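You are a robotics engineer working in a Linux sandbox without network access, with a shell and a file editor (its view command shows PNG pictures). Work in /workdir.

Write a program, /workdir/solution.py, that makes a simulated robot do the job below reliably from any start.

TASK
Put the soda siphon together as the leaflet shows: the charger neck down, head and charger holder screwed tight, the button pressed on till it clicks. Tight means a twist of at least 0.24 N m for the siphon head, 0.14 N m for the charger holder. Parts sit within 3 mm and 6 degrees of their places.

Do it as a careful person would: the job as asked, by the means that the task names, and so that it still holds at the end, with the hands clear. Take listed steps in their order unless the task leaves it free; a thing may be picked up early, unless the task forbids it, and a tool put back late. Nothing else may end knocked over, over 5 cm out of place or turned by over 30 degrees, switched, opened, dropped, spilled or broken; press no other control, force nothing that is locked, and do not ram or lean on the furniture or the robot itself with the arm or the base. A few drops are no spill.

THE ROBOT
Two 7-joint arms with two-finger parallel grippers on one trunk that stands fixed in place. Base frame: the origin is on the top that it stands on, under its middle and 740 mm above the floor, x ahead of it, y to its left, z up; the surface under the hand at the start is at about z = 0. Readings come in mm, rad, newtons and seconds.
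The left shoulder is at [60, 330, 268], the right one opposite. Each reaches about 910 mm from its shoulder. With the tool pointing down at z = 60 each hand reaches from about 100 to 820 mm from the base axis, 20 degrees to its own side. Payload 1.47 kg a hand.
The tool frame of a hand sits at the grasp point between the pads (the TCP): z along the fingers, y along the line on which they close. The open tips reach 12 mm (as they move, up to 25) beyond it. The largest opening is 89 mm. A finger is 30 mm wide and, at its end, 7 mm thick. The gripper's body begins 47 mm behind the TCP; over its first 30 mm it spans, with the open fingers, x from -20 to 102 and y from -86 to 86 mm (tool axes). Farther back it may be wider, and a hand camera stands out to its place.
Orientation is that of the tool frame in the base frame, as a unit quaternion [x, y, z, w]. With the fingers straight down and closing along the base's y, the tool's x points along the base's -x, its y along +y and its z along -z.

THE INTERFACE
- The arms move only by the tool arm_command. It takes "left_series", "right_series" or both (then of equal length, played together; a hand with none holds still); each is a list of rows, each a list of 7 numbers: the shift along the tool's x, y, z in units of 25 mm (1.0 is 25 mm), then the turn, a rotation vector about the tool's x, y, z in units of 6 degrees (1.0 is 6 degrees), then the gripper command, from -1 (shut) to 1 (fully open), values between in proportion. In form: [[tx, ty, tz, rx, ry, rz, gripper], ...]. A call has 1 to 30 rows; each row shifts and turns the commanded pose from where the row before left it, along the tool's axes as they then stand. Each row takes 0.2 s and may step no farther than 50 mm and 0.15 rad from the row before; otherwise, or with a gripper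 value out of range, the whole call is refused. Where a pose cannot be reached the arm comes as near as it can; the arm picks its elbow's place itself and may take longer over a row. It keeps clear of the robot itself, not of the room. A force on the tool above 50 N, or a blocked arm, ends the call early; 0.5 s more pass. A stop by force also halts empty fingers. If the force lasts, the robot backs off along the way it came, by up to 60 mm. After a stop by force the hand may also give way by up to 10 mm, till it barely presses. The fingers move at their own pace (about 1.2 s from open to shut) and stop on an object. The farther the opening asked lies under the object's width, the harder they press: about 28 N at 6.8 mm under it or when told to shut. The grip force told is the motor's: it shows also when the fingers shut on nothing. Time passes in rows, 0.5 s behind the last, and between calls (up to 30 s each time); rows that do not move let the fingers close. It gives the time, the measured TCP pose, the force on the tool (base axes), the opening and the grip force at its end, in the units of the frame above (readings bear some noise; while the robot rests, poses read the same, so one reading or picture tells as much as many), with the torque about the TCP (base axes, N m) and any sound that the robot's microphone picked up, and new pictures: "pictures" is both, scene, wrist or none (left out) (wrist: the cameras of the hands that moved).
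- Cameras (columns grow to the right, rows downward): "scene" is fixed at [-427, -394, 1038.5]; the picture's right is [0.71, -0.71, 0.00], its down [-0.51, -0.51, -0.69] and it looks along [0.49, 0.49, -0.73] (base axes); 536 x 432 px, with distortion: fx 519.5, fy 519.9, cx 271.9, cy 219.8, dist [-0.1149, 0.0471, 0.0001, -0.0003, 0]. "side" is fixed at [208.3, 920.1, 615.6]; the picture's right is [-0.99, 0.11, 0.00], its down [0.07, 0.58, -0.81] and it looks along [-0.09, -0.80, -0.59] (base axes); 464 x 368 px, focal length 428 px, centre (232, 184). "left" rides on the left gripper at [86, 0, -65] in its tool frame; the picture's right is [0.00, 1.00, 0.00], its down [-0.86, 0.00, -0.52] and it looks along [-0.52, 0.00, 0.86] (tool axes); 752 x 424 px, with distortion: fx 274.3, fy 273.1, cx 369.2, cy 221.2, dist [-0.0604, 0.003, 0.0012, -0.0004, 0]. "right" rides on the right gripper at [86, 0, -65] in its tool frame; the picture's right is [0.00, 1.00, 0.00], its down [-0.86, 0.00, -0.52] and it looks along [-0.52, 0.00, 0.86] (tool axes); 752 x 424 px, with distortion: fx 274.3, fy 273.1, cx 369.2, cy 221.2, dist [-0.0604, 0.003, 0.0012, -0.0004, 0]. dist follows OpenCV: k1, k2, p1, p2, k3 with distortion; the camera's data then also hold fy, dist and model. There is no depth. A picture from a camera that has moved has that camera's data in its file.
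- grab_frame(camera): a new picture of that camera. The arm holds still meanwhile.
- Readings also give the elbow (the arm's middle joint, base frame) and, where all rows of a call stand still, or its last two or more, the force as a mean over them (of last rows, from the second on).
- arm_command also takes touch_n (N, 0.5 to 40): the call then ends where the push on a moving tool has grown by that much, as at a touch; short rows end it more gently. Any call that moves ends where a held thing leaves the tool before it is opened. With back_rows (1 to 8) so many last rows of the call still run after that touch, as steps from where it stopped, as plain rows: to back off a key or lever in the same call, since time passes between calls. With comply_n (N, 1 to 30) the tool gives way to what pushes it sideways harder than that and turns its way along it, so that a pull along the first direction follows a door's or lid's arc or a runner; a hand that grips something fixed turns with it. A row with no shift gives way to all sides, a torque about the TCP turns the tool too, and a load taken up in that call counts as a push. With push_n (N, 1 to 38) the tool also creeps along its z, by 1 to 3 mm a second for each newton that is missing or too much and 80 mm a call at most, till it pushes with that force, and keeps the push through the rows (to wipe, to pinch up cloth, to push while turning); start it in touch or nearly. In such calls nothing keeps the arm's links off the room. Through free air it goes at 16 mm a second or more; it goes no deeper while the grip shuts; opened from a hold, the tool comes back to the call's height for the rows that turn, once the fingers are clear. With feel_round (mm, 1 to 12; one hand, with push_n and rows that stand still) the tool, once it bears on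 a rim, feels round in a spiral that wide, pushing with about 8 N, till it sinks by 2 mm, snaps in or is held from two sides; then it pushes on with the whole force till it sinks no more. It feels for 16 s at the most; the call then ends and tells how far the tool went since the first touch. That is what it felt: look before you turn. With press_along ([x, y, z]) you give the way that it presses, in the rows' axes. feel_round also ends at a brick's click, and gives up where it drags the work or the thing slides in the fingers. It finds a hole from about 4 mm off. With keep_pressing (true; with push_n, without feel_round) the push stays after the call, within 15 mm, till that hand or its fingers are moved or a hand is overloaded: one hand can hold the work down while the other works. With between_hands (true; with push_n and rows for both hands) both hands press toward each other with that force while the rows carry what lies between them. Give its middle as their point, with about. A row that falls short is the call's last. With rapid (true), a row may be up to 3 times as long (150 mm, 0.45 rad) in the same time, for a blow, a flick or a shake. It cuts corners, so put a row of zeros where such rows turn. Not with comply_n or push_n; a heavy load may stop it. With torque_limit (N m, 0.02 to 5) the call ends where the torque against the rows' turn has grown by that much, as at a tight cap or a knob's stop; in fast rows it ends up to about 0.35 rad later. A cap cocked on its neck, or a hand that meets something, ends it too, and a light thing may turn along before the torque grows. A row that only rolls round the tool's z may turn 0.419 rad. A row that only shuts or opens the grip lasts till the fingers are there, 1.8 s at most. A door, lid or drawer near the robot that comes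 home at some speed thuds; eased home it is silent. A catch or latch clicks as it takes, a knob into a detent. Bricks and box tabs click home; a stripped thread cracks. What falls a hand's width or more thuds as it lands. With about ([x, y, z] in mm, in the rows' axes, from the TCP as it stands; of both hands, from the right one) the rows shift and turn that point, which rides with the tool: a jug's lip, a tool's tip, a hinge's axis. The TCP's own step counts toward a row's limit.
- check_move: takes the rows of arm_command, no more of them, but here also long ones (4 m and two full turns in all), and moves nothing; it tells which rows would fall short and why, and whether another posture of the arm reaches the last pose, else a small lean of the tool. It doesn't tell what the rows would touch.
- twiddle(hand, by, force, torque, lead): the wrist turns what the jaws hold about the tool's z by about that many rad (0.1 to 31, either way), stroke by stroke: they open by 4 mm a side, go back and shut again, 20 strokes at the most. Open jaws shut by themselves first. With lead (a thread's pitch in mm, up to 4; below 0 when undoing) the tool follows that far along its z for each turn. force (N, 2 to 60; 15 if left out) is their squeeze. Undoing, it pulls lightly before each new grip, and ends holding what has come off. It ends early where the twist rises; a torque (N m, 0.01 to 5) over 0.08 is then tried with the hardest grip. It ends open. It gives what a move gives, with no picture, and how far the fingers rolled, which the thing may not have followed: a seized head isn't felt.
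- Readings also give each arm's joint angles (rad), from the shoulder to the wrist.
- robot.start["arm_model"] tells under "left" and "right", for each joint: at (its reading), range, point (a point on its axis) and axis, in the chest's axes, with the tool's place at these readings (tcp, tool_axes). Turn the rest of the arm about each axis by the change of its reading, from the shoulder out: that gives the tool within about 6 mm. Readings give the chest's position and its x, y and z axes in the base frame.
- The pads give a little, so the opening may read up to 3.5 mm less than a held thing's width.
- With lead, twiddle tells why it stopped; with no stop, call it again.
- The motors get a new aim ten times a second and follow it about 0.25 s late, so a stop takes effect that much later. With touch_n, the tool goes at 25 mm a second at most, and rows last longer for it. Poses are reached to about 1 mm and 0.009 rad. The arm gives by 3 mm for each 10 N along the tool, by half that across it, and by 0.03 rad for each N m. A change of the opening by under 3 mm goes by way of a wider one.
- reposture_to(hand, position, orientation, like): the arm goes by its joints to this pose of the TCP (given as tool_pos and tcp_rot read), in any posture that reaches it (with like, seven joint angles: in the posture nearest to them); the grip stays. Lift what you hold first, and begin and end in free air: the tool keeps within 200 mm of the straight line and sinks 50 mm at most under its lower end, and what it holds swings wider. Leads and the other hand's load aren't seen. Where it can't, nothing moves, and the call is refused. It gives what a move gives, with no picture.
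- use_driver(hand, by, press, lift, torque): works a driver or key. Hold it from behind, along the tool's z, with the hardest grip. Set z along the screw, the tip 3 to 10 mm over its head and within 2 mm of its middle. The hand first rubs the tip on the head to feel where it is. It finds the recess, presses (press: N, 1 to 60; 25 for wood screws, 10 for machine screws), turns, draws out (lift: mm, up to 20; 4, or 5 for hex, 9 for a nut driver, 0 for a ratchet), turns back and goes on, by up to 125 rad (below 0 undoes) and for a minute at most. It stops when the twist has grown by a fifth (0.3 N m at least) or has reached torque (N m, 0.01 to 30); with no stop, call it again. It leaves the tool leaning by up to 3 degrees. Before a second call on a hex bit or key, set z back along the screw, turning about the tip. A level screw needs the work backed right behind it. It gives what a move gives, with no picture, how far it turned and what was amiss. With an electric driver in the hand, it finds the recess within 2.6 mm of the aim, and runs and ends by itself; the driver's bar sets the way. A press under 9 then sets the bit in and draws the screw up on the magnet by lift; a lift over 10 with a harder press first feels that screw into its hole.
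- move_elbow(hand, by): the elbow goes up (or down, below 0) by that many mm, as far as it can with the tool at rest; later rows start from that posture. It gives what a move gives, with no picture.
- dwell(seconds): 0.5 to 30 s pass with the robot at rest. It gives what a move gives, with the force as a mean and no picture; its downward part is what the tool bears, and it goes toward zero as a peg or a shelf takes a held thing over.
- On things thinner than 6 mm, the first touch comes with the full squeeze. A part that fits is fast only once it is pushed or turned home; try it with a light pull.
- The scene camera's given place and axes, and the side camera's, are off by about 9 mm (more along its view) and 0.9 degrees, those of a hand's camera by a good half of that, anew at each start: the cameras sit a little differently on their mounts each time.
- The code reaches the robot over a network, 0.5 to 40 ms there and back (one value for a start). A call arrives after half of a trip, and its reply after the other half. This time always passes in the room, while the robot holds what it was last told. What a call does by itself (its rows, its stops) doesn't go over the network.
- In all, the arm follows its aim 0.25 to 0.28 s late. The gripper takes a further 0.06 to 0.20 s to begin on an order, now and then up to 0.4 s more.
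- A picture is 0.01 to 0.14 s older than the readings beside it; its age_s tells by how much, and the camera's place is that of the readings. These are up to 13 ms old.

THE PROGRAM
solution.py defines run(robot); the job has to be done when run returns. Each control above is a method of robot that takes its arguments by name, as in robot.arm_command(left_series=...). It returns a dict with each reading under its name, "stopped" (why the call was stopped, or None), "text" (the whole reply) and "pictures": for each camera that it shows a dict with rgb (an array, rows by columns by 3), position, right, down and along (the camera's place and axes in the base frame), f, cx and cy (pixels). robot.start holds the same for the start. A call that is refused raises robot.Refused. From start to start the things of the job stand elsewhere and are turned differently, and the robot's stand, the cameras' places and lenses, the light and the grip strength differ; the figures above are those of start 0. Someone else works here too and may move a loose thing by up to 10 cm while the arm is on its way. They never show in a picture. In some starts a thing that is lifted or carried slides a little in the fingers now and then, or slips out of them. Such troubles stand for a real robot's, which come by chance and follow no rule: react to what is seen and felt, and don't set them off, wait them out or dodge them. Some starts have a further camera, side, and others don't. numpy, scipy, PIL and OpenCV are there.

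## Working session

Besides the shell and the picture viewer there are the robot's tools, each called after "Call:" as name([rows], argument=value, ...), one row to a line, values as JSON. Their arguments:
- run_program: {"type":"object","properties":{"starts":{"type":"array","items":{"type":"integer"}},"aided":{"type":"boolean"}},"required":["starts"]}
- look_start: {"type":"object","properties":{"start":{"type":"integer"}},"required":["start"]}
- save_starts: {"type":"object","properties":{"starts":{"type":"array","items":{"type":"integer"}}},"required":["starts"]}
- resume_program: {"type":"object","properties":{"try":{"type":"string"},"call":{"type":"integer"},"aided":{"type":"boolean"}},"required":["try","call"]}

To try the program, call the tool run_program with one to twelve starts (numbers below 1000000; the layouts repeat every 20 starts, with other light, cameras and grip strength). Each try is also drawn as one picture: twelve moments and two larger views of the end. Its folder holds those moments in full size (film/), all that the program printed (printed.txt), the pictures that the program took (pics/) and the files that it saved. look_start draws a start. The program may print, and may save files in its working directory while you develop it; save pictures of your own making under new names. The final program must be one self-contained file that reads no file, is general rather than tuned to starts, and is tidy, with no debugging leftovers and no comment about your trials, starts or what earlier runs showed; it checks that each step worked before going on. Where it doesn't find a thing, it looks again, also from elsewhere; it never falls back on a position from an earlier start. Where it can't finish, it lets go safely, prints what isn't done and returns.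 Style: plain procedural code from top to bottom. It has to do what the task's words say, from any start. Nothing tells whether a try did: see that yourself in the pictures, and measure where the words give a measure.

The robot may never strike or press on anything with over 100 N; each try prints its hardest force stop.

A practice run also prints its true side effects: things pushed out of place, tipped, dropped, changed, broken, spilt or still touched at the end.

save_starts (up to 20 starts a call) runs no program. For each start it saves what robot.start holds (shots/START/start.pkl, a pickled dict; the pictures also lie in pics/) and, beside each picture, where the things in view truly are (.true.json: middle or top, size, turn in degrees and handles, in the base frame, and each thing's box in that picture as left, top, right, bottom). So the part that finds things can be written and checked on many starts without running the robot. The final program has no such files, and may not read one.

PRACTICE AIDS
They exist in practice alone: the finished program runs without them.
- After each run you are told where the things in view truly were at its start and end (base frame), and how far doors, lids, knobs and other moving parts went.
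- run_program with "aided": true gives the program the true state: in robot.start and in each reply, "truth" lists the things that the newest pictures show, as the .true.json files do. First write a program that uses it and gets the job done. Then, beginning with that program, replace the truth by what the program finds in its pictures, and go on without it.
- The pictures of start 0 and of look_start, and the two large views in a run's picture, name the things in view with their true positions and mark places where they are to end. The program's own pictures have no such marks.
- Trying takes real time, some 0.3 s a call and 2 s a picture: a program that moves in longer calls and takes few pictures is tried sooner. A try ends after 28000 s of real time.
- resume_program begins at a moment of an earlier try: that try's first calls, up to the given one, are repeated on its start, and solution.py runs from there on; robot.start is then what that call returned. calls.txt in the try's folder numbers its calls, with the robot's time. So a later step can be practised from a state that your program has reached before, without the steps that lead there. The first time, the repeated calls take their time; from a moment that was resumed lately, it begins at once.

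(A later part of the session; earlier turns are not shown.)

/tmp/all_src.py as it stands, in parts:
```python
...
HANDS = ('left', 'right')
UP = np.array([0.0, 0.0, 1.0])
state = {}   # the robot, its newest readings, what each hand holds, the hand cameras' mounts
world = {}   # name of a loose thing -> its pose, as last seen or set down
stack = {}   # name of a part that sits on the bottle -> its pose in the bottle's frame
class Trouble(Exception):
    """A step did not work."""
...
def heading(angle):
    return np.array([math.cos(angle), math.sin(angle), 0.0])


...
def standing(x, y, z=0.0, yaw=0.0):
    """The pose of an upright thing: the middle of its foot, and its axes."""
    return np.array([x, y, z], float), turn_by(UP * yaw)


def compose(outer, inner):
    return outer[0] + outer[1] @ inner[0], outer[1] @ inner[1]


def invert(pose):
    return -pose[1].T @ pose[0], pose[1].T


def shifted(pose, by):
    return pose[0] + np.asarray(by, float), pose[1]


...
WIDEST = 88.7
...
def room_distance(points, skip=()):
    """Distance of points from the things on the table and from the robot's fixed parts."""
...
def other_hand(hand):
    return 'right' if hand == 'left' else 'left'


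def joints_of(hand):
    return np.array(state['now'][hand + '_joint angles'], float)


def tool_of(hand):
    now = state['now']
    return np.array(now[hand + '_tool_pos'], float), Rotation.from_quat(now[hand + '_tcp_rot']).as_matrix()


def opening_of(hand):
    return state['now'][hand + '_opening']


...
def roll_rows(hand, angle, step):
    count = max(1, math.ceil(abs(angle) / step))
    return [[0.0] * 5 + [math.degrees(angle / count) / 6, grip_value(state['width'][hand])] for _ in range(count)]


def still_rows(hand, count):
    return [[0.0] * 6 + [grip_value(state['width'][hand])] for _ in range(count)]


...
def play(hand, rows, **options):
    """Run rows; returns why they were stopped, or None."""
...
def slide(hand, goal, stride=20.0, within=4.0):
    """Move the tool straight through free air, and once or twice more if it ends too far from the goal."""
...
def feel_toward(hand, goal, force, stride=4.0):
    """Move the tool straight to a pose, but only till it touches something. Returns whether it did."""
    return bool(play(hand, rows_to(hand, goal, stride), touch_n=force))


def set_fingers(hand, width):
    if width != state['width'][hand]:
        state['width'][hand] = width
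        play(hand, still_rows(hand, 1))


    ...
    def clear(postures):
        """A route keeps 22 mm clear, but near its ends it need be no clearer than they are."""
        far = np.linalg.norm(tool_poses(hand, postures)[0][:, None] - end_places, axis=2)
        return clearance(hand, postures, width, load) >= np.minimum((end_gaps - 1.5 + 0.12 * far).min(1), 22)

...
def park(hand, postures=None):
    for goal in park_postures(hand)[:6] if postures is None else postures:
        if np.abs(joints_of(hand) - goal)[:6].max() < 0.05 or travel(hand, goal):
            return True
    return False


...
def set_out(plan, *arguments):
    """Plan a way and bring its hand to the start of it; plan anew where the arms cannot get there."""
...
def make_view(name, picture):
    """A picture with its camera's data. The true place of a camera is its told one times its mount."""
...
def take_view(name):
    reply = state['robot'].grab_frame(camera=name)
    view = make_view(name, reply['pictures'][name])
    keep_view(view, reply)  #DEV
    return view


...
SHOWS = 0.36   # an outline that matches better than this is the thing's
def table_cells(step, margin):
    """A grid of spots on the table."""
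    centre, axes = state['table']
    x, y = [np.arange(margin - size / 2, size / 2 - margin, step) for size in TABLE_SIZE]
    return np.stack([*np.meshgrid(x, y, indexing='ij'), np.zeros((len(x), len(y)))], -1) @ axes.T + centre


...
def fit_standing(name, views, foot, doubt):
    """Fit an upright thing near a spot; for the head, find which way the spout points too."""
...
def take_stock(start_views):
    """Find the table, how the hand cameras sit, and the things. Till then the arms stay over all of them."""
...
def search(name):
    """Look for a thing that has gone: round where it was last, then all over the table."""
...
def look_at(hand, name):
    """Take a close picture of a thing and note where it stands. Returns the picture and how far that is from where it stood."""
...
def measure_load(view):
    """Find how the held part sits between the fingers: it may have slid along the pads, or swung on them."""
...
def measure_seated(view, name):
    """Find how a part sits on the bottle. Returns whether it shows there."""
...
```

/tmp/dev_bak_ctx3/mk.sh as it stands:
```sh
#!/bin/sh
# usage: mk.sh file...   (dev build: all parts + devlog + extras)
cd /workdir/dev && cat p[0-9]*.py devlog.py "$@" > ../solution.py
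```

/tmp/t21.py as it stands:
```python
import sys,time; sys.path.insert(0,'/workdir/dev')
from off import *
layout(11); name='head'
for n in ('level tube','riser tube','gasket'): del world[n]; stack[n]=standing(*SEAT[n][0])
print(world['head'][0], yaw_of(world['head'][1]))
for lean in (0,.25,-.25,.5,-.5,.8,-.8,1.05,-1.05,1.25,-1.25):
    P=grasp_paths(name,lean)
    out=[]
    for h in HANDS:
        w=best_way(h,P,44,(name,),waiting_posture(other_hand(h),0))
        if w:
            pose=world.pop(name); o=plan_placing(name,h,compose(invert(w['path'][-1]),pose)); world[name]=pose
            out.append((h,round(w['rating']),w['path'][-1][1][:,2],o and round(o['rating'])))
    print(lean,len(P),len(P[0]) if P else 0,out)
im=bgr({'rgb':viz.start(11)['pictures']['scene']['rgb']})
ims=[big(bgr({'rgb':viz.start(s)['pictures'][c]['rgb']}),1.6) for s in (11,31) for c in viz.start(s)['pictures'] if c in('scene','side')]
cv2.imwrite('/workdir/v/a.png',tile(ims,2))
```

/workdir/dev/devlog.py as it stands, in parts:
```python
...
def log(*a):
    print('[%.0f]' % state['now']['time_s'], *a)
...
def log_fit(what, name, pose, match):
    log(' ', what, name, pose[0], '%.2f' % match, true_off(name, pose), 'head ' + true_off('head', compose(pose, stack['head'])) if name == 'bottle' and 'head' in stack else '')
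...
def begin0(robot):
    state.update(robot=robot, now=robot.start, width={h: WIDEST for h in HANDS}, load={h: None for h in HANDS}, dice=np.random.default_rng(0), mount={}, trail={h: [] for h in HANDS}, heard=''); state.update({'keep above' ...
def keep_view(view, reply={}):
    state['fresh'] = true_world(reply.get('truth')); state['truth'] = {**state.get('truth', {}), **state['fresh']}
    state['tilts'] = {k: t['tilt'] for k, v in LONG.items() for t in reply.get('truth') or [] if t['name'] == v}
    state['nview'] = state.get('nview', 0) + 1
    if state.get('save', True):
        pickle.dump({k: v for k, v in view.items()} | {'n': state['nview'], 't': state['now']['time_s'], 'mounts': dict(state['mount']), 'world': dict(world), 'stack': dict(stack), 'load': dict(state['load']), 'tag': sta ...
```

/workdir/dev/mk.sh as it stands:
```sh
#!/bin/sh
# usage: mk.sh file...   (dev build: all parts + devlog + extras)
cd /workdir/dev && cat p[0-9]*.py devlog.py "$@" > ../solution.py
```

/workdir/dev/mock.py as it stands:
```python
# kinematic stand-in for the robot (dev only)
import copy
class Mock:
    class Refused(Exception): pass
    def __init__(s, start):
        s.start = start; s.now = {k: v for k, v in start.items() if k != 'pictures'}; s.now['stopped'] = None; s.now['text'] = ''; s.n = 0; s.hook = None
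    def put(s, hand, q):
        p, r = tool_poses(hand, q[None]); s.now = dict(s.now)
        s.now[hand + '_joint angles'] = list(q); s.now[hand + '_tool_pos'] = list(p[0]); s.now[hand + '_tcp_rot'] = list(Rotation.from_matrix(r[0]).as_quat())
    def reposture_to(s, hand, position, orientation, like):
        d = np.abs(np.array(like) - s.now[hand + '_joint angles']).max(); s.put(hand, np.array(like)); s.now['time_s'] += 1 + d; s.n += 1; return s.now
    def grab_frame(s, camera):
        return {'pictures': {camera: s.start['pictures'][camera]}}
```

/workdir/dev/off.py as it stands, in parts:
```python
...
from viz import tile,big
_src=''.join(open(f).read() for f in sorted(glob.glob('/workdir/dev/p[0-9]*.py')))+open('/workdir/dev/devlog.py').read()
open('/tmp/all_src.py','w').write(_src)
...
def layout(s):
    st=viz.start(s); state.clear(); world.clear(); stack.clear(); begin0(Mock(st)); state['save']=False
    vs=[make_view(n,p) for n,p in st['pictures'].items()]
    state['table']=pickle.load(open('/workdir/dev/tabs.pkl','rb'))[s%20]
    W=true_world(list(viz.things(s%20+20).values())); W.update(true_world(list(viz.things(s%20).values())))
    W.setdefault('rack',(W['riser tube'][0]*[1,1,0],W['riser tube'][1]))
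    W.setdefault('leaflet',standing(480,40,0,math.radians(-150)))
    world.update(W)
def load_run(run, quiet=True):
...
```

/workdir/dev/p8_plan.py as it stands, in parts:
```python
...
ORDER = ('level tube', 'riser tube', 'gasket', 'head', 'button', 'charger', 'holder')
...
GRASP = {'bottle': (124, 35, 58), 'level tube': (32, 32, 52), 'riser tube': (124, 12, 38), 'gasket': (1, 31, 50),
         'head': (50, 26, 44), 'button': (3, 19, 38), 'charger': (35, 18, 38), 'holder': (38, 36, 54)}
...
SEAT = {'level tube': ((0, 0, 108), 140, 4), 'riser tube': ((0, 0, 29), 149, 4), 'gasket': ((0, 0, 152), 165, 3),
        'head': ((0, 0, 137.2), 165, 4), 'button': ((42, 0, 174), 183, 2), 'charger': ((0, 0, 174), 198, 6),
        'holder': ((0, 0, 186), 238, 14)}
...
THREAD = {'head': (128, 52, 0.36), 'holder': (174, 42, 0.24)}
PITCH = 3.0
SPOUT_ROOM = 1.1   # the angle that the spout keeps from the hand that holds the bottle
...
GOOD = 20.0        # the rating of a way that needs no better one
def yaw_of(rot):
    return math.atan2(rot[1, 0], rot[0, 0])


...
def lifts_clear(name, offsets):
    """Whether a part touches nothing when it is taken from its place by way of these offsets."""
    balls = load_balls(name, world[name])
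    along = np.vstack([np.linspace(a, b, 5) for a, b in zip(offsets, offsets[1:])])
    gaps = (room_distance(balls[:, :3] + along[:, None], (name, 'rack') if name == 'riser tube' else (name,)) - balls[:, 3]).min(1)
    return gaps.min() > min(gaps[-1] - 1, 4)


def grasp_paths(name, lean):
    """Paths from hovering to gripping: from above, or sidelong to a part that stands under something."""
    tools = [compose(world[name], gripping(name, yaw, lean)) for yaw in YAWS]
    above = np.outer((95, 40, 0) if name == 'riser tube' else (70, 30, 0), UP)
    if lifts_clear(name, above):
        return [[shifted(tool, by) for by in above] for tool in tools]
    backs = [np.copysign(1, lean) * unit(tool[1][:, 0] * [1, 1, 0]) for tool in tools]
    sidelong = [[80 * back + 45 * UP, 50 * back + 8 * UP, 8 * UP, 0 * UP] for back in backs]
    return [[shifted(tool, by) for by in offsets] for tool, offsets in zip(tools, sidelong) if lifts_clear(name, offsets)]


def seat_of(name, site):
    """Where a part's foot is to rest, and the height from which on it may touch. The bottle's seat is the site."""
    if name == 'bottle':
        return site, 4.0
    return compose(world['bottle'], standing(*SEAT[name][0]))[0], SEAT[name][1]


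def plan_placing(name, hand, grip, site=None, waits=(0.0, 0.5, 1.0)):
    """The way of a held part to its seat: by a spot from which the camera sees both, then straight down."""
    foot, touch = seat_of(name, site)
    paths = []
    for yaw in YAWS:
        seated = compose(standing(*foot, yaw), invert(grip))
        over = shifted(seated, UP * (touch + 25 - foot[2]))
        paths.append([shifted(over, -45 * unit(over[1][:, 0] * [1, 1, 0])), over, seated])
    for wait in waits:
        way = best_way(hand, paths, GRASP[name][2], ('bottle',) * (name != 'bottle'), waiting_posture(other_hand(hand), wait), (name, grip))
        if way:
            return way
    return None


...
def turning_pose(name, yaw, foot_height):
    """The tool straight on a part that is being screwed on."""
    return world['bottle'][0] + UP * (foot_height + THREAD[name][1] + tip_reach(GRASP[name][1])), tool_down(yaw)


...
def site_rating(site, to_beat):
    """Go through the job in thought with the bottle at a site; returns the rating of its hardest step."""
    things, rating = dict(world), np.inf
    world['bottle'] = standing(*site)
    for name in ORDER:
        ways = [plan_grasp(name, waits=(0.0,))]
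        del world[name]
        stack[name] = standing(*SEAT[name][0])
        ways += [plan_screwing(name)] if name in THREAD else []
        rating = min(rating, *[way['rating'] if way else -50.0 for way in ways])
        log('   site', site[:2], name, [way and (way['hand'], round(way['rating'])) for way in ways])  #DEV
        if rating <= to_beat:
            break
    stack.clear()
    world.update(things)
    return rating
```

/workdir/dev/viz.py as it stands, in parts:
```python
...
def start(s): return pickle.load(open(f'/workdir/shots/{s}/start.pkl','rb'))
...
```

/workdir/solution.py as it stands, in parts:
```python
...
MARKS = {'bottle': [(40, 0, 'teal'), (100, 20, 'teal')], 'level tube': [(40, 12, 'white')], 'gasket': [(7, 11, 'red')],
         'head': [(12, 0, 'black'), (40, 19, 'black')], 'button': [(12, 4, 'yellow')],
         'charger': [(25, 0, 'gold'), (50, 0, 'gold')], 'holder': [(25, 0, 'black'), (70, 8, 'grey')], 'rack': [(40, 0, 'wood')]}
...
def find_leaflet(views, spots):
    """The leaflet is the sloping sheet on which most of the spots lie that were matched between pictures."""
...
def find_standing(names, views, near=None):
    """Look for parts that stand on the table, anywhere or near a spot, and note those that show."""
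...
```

View /workdir/v/a.png

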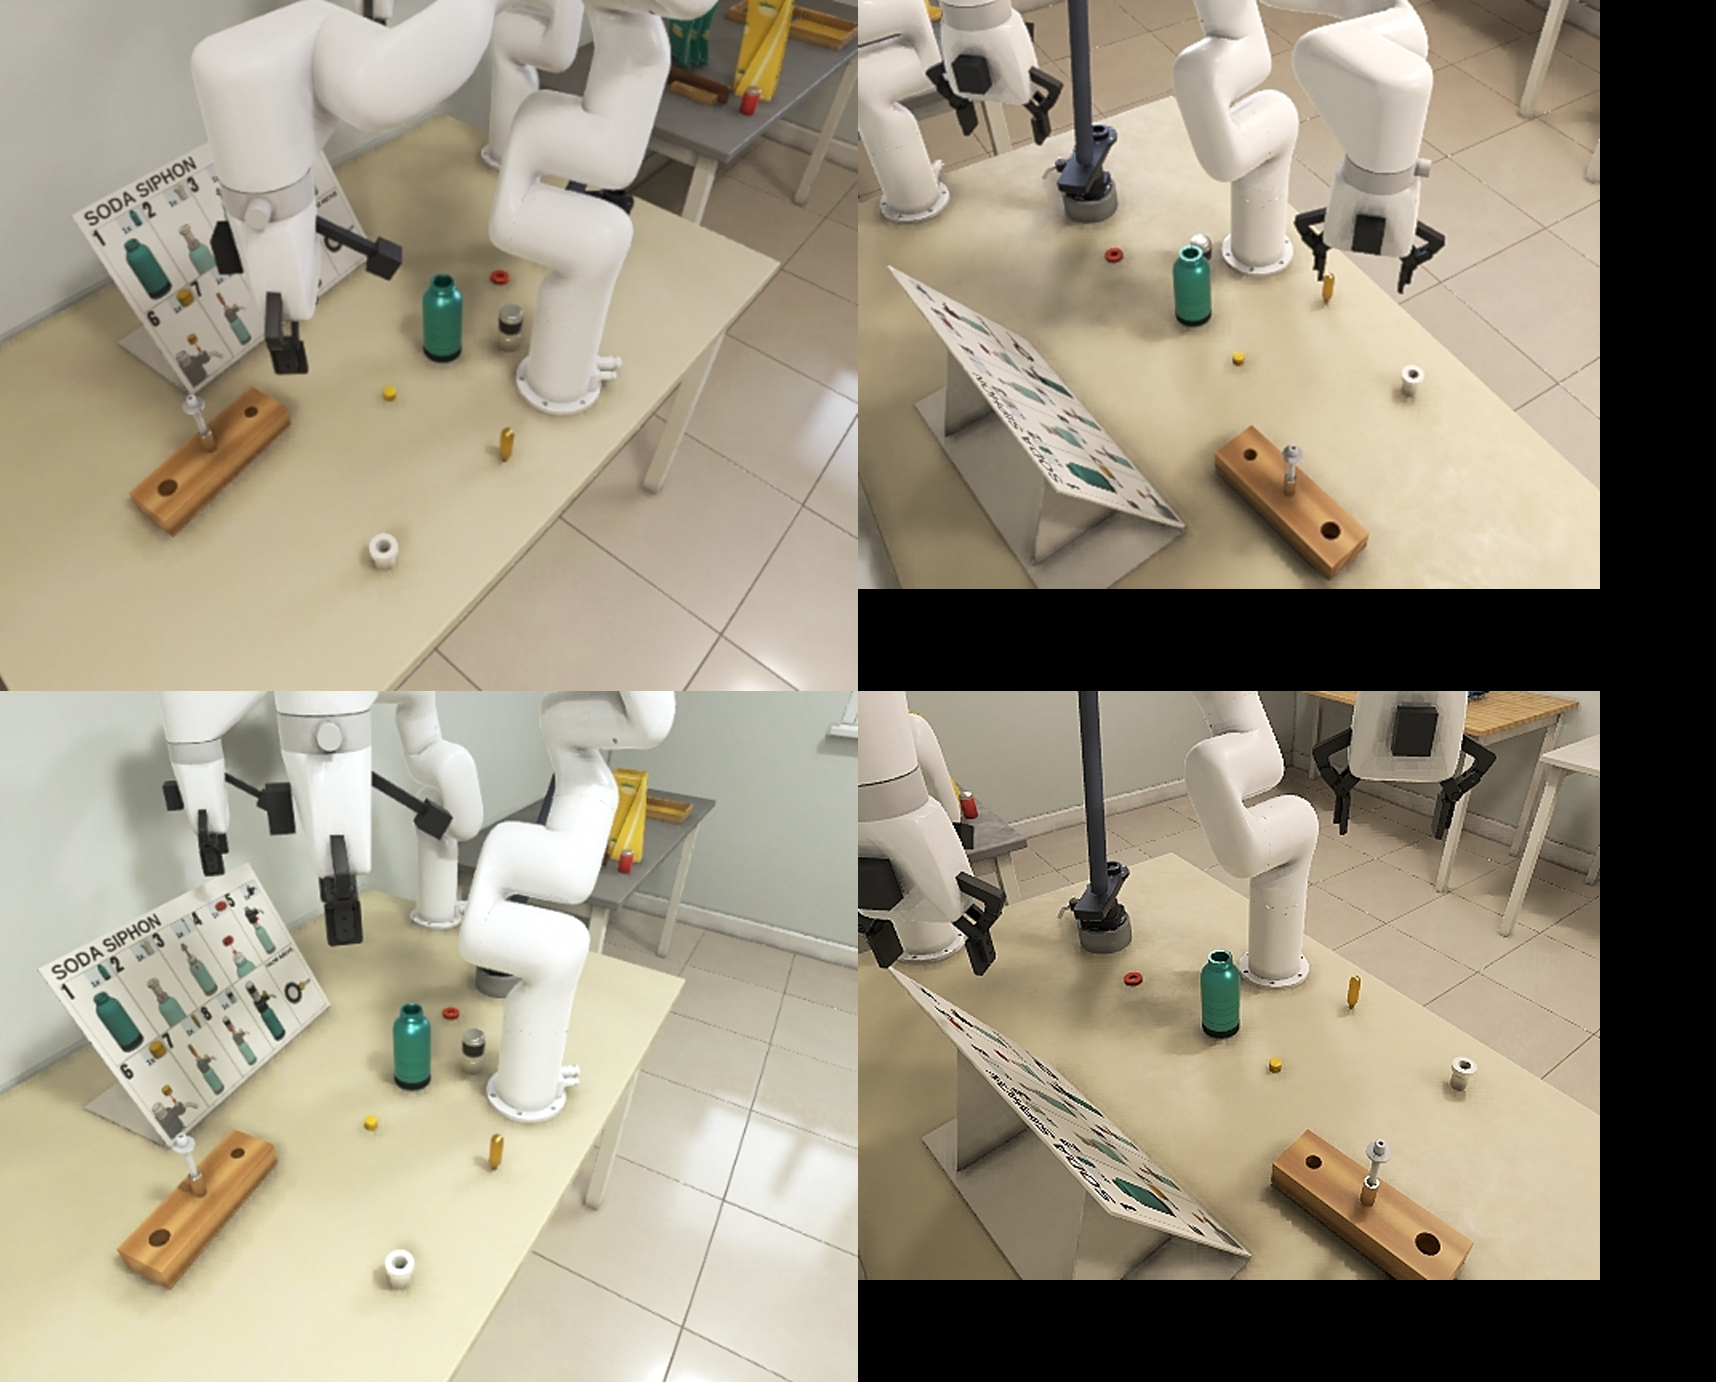

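```bash
cd /workdir; sed -i 's/50 \* back + 8 \* UP, 8 \* UP, 0 \* UP/50 * back + 5 * UP, 4 * UP, 0 * UP/; s/return gaps.min() > min(gaps\[-1\] - 1, 4)/return gaps.min() > min(gaps[-1] - 1, 3)/' dev/p8_plan.py; python /tmp/t21.py
cat > dev/p9_job.py <<'E'


# ---------------------------------------------------------------- taking and placing

def holding(name):
    return next((hand for hand in HANDS if state['load'][hand] and state['load'][hand][0] == name), None)


def close_on(hand, name, width):
    """Shut the fingers, and check by their opening that they have the part."""
    wide = state['width'][hand]
    set_fingers(hand, 0.0)
    log('  shut on', name, opening_of(hand), state['now'][hand + '_gripper_force'], np.array(state['now'][hand + '_ft_force']))  #DEV
    if abs(opening_of(hand) - width) > 4:
        set_fingers(hand, wide)
        raise Trouble(f'the fingers missed the {name}')


def fetch(name, site=None):
    """Take a part, with a last look from close by, and lift it clear."""
    if name not in world:
        search(name)
    way = set_out(plan_grasp, name, site)
    hand = way['hand']
    shift = look_at(hand, name)[1]
    path = [shifted(pose, shift) for pose in way['path']]
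    state['way back'][hand] = path[:1]
    slide(hand, path[1], within=1.5)
    for k in range(2, len(path)):
        state['way back'][hand] = path[:k]
        if feel_toward(hand, path[k], 6.0):
            raise Trouble(f'the fingers touched something by the {name}')
    close_on(hand, name, GRASP[name][1])
    place, rot = compose(invert(tool_of(hand)), world.pop(name))
    state['load'][hand] = name, (place * [1, 0, 1], rot)
    draw_back(hand)
    return hand


def draw_back(hand):
    """Lead a hand out the way it came in."""
    poses, state['way back'][hand] = state['way back'][hand], []
    for pose in reversed(poses):
        slide(hand, pose, 12.0)


def foot_of(hand):
    return compose(tool_of(hand), state['load'][hand][1])[0]


def bring_over(hand, foot, height):
    """Bring the held part upright to a height over a spot, turning the hand no more than needed."""
    grip = state['load'][hand][1]
    pose = standing(*foot[:2], height, yaw_of(compose(tool_of(hand), grip)[1]))
    slide(hand, compose(pose, invert(grip)), within=0.5)


def lower(hand, name, foot, touch):
    """Lower the held part to its seat. Where it lands on a rim, try again a little aside."""
    for aside in [0 * UP] + [radius * heading(angle) for radius in (1.6, 3.2) for angle in np.arange(5) * 0.8 * math.pi + radius]:
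        bring_over(hand, foot + aside, touch + 5)
        state['heard'] = ''
        feel_toward(hand, shifted(tool_of(hand), UP * (foot[2] - 2 - foot_of(hand)[2])), 3.0, 2.0 if name == 'button' else 3.5)
        short = foot_of(hand)[2] - foot[2]
        log('  lowered', name, 'short %.1f' % short, 'aside', (foot_of(hand) - foot)[:2], state['heard'])  #DEV
        if press_on(hand) if name == 'button' else short < SEAT[name][2]:
            return
        slide(hand, shifted(tool_of(hand), UP * (touch + 5 - foot_of(hand)[2])), 10.0)
    raise Trouble(f'the {name} does not go in')


def press_on(hand):
    """Press the button down, gently enough not to tip the bottle. Returns whether it clicked."""
    def clicked():
        return 'snap' in state['heard'] or 'click' in state['heard']

    if not clicked() and foot_of(hand)[2] < SEAT['button'][1] - 3:
        feel_toward(hand, shifted(tool_of(hand), -5 * UP), 7.0, 1.0)
    return clicked()


def let_go(hand):
    name, grip = state['load'][hand]
    pose = compose(tool_of(hand), grip)
    state['load'][hand] = None
    set_fingers(hand, GRASP[name][2])
    return pose


def set_down(hand, site):
    """Stand the held part on the table."""
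    name, grip = state['load'][hand]
    way = set_out(plan_placing, name, hand, grip, site)
    state['way back'][hand] = way['path'][1:2]
    measure_load(take_view(hand))
    slide(hand, way['path'][1])
    bring_over(hand, site, 8.0)
    feel_toward(hand, shifted(tool_of(hand), -14 * UP), 2.0, 2.0)
    place, rot = let_go(hand)
    world[name] = standing(*place[:2], 0.0, yaw_of(rot))
    state['way back'][hand] = [shifted(tool_of(hand), 50 * UP)]
    draw_back(hand)


def put_on(hand, name):
    """Put the held part on its seat, let go, and see that it sits there."""
    way = set_out(plan_placing, name, hand, state['load'][hand][1])
    view, shift = look_at(hand, 'bottle')
    measure_load(view)
    path = [shifted(pose, shift) for pose in way['path']]
    state['way back'][hand] = path[:2]
    slide(hand, path[1])
    lower(hand, name, *seat_of(name))
    place, rot = let_go(hand)
    stack[name] = standing(*SEAT[name][0])
    if name == 'head':
        world['bottle'] = standing(*world['bottle'][0], yaw_of(rot))
    draw_back(hand)
    check_seated(hand, name)


def check_seated(hand, name):
    view = look_at(hand, 'bottle')[0]
    foot = measure_seated(view, name)
    if foot is None or np.linalg.norm((foot - stack[name][0]) * [1, 1, 0.6]) > 3:
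        log('NOT SEATED', name, foot)  #DEV


# ---------------------------------------------------------------- screwing

def twist_on(hand):
    return abs(state['now'][hand + '_wrist_torque'][2])


def grip_for_turning(hand, name, yaw):
    slide(hand, turning_pose(name, yaw, stack[name][0][2]), 10.0, within=1.2)
    close_on(hand, name, GRASP[name][1])


def turn(hand, name, angle, step, **options):
    """Roll the gripped part on by an angle, or till the twist rises. Returns how far it went."""
    before = yaw_of(tool_of(hand)[1])
    stopped = play(hand, roll_rows(hand, angle, step) + still_rows(hand, 3 * (step < 0.05)), **options)
    place, rot = tool_of(hand)
    if opening_of(hand) < GRASP[name][1] - 6 or np.linalg.norm((place - world['bottle'][0])[:2]) > 8:
        raise Trouble(f'the fingers lost the {name}')
    world['bottle'] = place * [1, 1, 0], world['bottle'][1]
    turned = (before - yaw_of(rot) + 0.3) % (2 * math.pi) - 0.3
    log('  turned %.2f of %.2f' % (turned, angle), 'z %.1f' % place[2], np.array(state['now'][hand + '_ft_force']), 'T', twist_on(hand), 'q', joints_of(hand))  #DEV
    return turned, bool(stopped)


def ease_off(hand, name):
    """Take the push off, then open the fingers."""
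    push = max(state['now'][hand + '_ft_force'][2], 0.0)
    play(hand, [[0.0, 0.0, -0.4 * push / 25, 0.0, 0.0, 0.0, -1.0]])
    set_fingers(hand, GRASP[name][2] - 4)


def roll_back(hand, name, yaw, angle):
    """Roll the open fingers back, clear of what is under them."""
    slide(hand, turning_pose(name, yaw - angle, stack[name][0][2]), within=2.0)
    if play(hand, roll_rows(hand, -angle, 0.35)):
        raise Trouble(f'the {hand} hand was stopped on its way')


def look_from_above(hand, name, yaw):
    """Rise off a part that was being turned, and find anew where the siphon stands and its spout points."""
    set_fingers(hand, GRASP[name][2] + 16)
    slide(hand, turning_pose(name, yaw, stack[name][0][2] + 55))
    view = take_view(hand)
    pose, match = fit_standing('bottle', [view], world['bottle'][0], 3.0)
    log_fit('above', 'bottle', pose, match)  #DEV
    if match < SHOWS:
        state['last seen']['bottle'] = world.pop('bottle')[0]
        raise Trouble('the bottle is not where it was')
    world['bottle'] = pose
    return view


def run_down(hand, name, yaw, stroke):
    """Screw a part down, stroke by stroke, till it sits. A light push keeps the bottle from turning along."""
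    seat = THREAD[name][0]
    to_go = (stack[name][0][2] - seat) / PITCH * 2 * math.pi
    for _ in range(round(1.5 * to_go / stroke) + 3):
        grip_for_turning(hand, name, yaw)
        play(hand, still_rows(hand, 3), push_n=11)
        turned, stopped = turn(hand, name, stroke, 0.25, push_n=11, torque_limit=0.11)
        to_go -= 0.9 * turned
        stack[name] = standing(0, 0, seat + max(to_go, 0) * PITCH / (2 * math.pi))
        ease_off(hand, name)
        roll_back(hand, name, yaw, turned)
        if to_go < (3 if stopped else -4):
            return


def spin_spout_from(hand, name, yaw, side, stroke):
    """Turn the whole siphon on the table till a hand that comes from a side has room under the spout."""
    for _ in range(3):
        past = (side - yaw_of(world['bottle'][1])) % (2 * math.pi)
        if SPOUT_ROOM < past < 2 * math.pi - SPOUT_ROOM - 0.7:
            return
        grip_for_turning(hand, name, yaw)
        turned = turn(hand, name, min((2.4 - past) % (2 * math.pi), stroke), 0.2)[0]
        ease_off(hand, name)
        roll_back(hand, name, yaw, turned)
        look_from_above(hand, name, yaw)


def hold_bottle(hand, beside):
    way = set_out(plan_hold, hand, beside, yaw_of(world['bottle'][1]))
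    state['way back'][hand] = way['path'][:1]
    slide(hand, way['path'][1], within=1.5)
    state['way back'][hand] = way['path'][:2]
    if feel_toward(hand, way['path'][2], 6.0, 5.0):
        raise Trouble('the fingers touched something by the bottle')
    close_on(hand, 'bottle', 59.5)


def tighten(hand, name, push):
    """Turn the part on in small steps till the wrist reads the twist that it is to have."""
    play(hand, still_rows(hand, 5), push_n=push)
    twists = [0.0]
    for _ in range(14):
        turn(hand, name, 0.05, 0.025, push_n=push)
        twists.append(twist_on(hand))
        if min(twists[-2:]) > THREAD[name][2] - 0.03 or twists[-1] > THREAD[name][2] + 0.1:
            break
    return max(np.convolve(twists, [0.5, 0.5]))


def screw_tight(name):
    """Screw a part down and tighten it, with the other hand on the bottle or else pressing it hard on the table."""
    way = set_out(plan_screwing, name)
    hand, helper, yaw = way['hand'], other_hand(way['hand']), yaw_of(-way['path'][0][1])
    state['way back'][hand] = way['path'][:1]
    look_from_above(hand, name, yaw)
    run_down(hand, name, yaw, way['stroke'])
    measure_seated(look_from_above(hand, name, yaw), name)
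    if way['hold']:
        spin_spout_from(hand, name, yaw, yaw_of(way['hold']['path'][-1][1]), way['stroke'])
        hold_bottle(helper, way['postures'][1])
        look_from_above(hand, name, yaw)
    grip_for_turning(hand, name, yaw)
    twist = tighten(hand, name, {'head': 18, 'holder': 6}[name] if way['hold'] else {'head': 36, 'holder': 20}[name])
    ease_off(hand, name)
    slide(hand, shifted(tool_of(hand), 40 * UP))
    set_fingers(helper, WIDEST)
    draw_back(helper)
    stack[name] = standing(0, 0, THREAD[name][0])
    foot = measure_seated(look_from_above(hand, name, yaw), name)
    state['way back'][hand] = []
    log('tight', name, twist, foot)  #DEV
    if twist < THREAD[name][2] - 0.06:
        raise Trouble(f'the {name} did not come tight')
    print(f'The {name} is screwed on with {twist:.2f} N m.')


# ---------------------------------------------------------------- the job

def free_sites(count):
    """Free spots on the table, those that both arms reach best first, and not too close to each other."""
    spots = table_cells(20, 90).reshape(-1, 3)
    room = np.minimum(room_distance(spots + UP * 30, ('bottle',)), room_distance(spots + UP * 200, ('bottle',)) - 20)
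    worth = np.minimum(room, 130) - 0.3 * np.linalg.norm(spots - [260, 0, 0], axis=1) - 1e3 * (room < 55)
    sites = []
    for spot in spots[np.argsort(-worth)[:200]]:
        if all(np.linalg.norm(spot - site) > 60 for site in sites):
            sites.append(spot)
    return sites[:count]


def choose_site():
    """Leave the bottle where it is if the job can be done there; otherwise find it a better place."""
    best, rating = None, site_rating(world['bottle'][0], -np.inf) + 6
    for site in free_sites(5):
        if rating > GOOD - 4:
            break
        if (better := site_rating(site, rating)) > rating:
            best, rating = site, better
    log('site', best, rating)  #DEV
    return best


def move_bottle(site):
    if 'bottle' not in world or np.linalg.norm(world['bottle'][0] - site) > 25:
        set_down(holding('bottle') or fetch('bottle', site), site)


def fit_part(name):
    if name not in stack:
        put_on(holding(name) or fetch(name), name)
        print(f'The {name} is in place.')


def get_clear():
    """After a trouble: open the empty hands and lead both out the way they came in."""
    for hand in HANDS:
        try:
            if state['load'][hand] is None and state['width'][hand] == 0:
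                set_fingers(hand, min(max(opening_of(hand), 26) + 20, WIDEST))
            draw_back(hand)
        except Trouble as trouble:
            print(f'While drawing back, {trouble}.')


def keep_trying(step, *arguments):
    state['dead ends'] = []
    for _ in range(7):
        try:
            if 'bottle' not in world and not holding('bottle'):
                search('bottle')
            return step(*arguments)
        except Trouble as trouble:
            print(f'Trouble: {trouble}.')
            log('^')  #DEV
            get_clear()
    raise Trouble('it went wrong too often')


def run(robot):
    for known in (state, world, stack):
        known.clear()
    state.update({'robot': robot, 'now': robot.start, 'dice': np.random.default_rng(0), 'mount': {}, 'heard': '',
                  'width': dict.fromkeys(HANDS, WIDEST), 'load': dict.fromkeys(HANDS), 'last seen': {}, 'dead ends': [],
                  'trail': {hand: [] for hand in HANDS}, 'way back': {hand: [] for hand in HANDS}})
    views = [make_view(name, picture) for name, picture in robot.start['pictures'].items()]
    [keep_view(view, robot.start) for view in views]  #DEV
    try:
        take_stock(views)
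        site = choose_site()
        if site is not None:
            keep_trying(move_bottle, site)
        for name in ORDER:
            keep_trying(fit_part, name)
            if name in THREAD:
                keep_trying(screw_tight, name)
    except Trouble as trouble:
        print(f'Not done: {trouble}.')
    for hand in HANDS:
        park(hand)
E
python - <<'E'
def sub(f,a,b,n=1):
    s=open(f).read(); assert s.count(a)>=1,(f,a); open(f,'w').write(s.replace(a,b) if n==0 else s.replace(a,b,n))
f='/workdir/dev/p8_plan.py'
sub(f,'''def seat_of(name, site):
    """Where a part's foot is to rest, and the height from which on it may touch. The bottle's seat is the site."""
    if name == 'bottle':
        return site, 4.0''','''def seat_of(name, site=None):
    """Where a part's foot is to rest, on the bottle or at a site on the table, and the height from which on it may touch."""
    if site is not None:
        return site, 4.0''')
sub(f,"('bottle',) * (name != 'bottle'), waiting","('bottle',) * (site is None), waiting")
sub(f,"log('   site', site[:2], name, [way and (way['hand'], round(way['rating'])) for way in ways])  #DEV","state.setdefault('site log', []).append((name, [way and (way['hand'], round(way['rating'])) for way in ways]))  #DEV")
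sub('/workdir/dev/devlog.py',"'last seen': {}}","'last seen': {}, 'way back': {h: [] for h in HANDS}}")
sub('/workdir/dev/p9_job.py',"log('site', best, rating)  #DEV","log('site', best, rating, state['site log'])  #DEV")
E
cat > /tmp/t20.py <<'E'
import sys,time; sys.path.insert(0,'/workdir/dev')
from off import *
for s in map(int,sys.argv[1:]):
    layout(s); t=time.time()
    print(s,world['bottle'][0][:2],choose_site(),'%.1fs'%(time.time()-t),flush=True)
E
python /tmp/t20.py 11 19 5
```

```text
[-84.98 -44.94   0.  ] -0.9948376736367678
0 9 4 []
0.25 9 4 []
-0.25 9 4 []
0.5 9 4 []
-0.5 9 4 []
0.8 9 4 []
-0.8 9 4 []
1.05 9 4 []
-1.05 9 4 []
1.25 9 4 []
-1.25 9 4 []
[0] site None -44.0 [('level tube', [('left', 33)]), ('riser tube', [('left', 35)]), ('gasket', [('left', 27)]), ('head', [None, ('left', 18)]), ('button', [('left', 28)]), ('charger', [('left', 23)]), ('holder', [('left', 16), ('left', 20)]), ('level tube', [('left', 36)]), ('riser tube', [('left', 36)]), ('gasket', [('right', 35)]), ('head', [None, ('right', 25)]), ('level tube', [('left', 36)]), ('riser tube', [('left', 36)]), ('gasket', [('right', 35)]), ('head', [None, ('right', 26)]), ('level tube', [('left', 36)]), ('riser tube', [('left', 36)]), ('gasket', [('right', 35)]), ('head', [None, ('left', 19)]), ('level tube', [('left', 35)]), ('riser tube', [('left', 36)]), ('gasket', [('right', 35)]), ('head', [None, ('left', 26)]), ('level tube', [('left', 36)]), ('riser tube', [('left', 36)]), ('gasket', [('right', 35)]), ('head', [None, ('right', 27)])]
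11 [229. 256.] None 23.9s
[0] site [286.97 171.2    0.  ] 27.39084376568796 [('level tube', [('left', 15)]), ('riser tube', [('left', 22)]), ('gasket', [('left', 13)]), ('head', [('left', 23), None]), ('button', [('left', 24)]), ('charger', [('left', 32)]), ('holder', [('left', 26), None]), ('level tube', [('left', 22)]), ('riser tube', [('left', 25)]), ('gasket', [('right', 36)]), ('head', [('right', 33), ('right', 22)]), ('button', [('right', 36)]), ('charger', [('left', 23)]), ('holder', [('left', 25), ('right', 1)]), ('level tube', [('left', 28)]), ('riser tube', [('left', 36)]), ('gasket', [('right', 36)]), ('head', [('left', 35), ('right', 27)]), ('button', [('right', 36)]), ('charger', [('left', 36)]), ('holder', [('left', 30), ('right', 27)])]
19 [103. 232.] [286.97 171.2    0.  ] 17.6s
[0] site None 18.077949205836617 [('level tube', [('left', 35)]), ('riser tube', [('right', 30)]), ('gasket', [('right', 33)]), ('head', [('right', 24), ('left', 26)]), ('button', [('left', 12)]), ('charger', [('left', 36)]), ('holder', [('right', 22), ('left', 26)])]
5 [ 287. -189.] None 5.3s
```

```bash
cd /workdir; dev/mk.sh; python -m pyflakes solution.py 2>&1 | head; cat > /tmp/undef.py <<'E'
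import ast,builtins,sys,symtable
src=open(sys.argv[1]).read(); t=symtable.symtable(src,'s','exec')
g={s.get_name() for s in t.get_symbols() if s.is_assigned() or s.is_imported() or s.is_namespace()}
used=set()
def walk(x):
    for s in x.get_symbols():
        if s.is_referenced() and (s.is_global() or x is t):
            used.add(s.get_name())
            if s.get_name() not in g and not hasattr(builtins,s.get_name()): print('undefined',s.get_name(),'in',x.get_name())
    for c in x.get_children(): walk(c)
walk(t); print('unused:',sorted(g-used))
E
python /tmp/undef.py solution.py; cat > /tmp/t22.py <<'E'
import sys,time; sys.path.insert(0,'/workdir/dev')
from off import *
for run in sys.argv[1:]:
    V,T=load_run(run); S=[v for v in V if v['tag'] in('start','survey') and v['name'] in HANDS]; state['truth']=T
    t=time.time(); world['leaflet']=find_leaflet(S,state['points'])
    find_standing([*MARKS,'riser tube'],S); print(time.time()-t)
E
python /tmp/t22.py 019_start22 019_start33
```

```text
python3.13: No module named pyflakes
unused: ['begin0', 'dump', 'run', 'show', 'time']
[0] leaflet 397 [  8.84 -10.65   0.  ] 0.3822016490434162
[0] rack 944 [2.42 0.9  0.  ] 0.6192611602189223
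[0] found bottle [227.26 177.48   0.  ] 0.61 off [-0.74  0.48  0.  ]
[0] found head [-117.56  -50.11   -0.  ] 0.47 off [-0.84 -0.01 -0.  ]
[0] found gasket [90.45 88.45  0.  ] 0.73 off [-0.55  0.45  0.  ]
[0] found charger [443.08 305.34   0.  ] 0.75 off [-0.92  0.34  0.  ]
[0] found button [134.08 218.82   0.  ] 0.73 off [-0.92 -0.18  0.  ]
[0] found holder [-121.61  245.91    0.  ] 0.55 off [-0.61  0.91  0.  ]
[0] found level tube [171.29 333.25   0.  ] 0.58 off [-0.71  0.25  0.  ]
[0] found riser tube [373.15 468.09   6.  ] 0.69 off [-0.85  0.09  0.  ]
13.642919063568115
[0] leaflet 404 [ -1.07 -17.16   0.  ] 0.35527170800965463
[0] rack 927 [2.55 0.66 0.  ] 0.6333329337768407
[0] found bottle [249.16 424.17   0.  ] 0.64 off [ 0.16 -0.83  0.  ]
[0] found head [-105.72  109.36    0.  ] 0.54 off [ 0.31 -0.58  0.  ]
[0] found gasket [154.36 -26.07   0.  ] 0.65 off [ 1.36 -1.07  0.  ]
[0] found charger [544.79 580.14   0.  ] 0.74 off [-0.21  0.14  0.  ]
[0] found button [117.97  77.27   0.  ] 0.72 off [-0.03 -0.73  0.  ]
[0] found holder [130.32 177.22   0.  ] 0.56 off [-0.68 -0.78  0.  ]
[0] found level tube [279.45 285.36   0.  ] 0.68 off [-0.55 -0.64  0.  ]
[0] found riser tube [471.51 447.33   6.  ] 0.65 off [ 0.51 -0.67  0.  ]
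10.766378402709961
```

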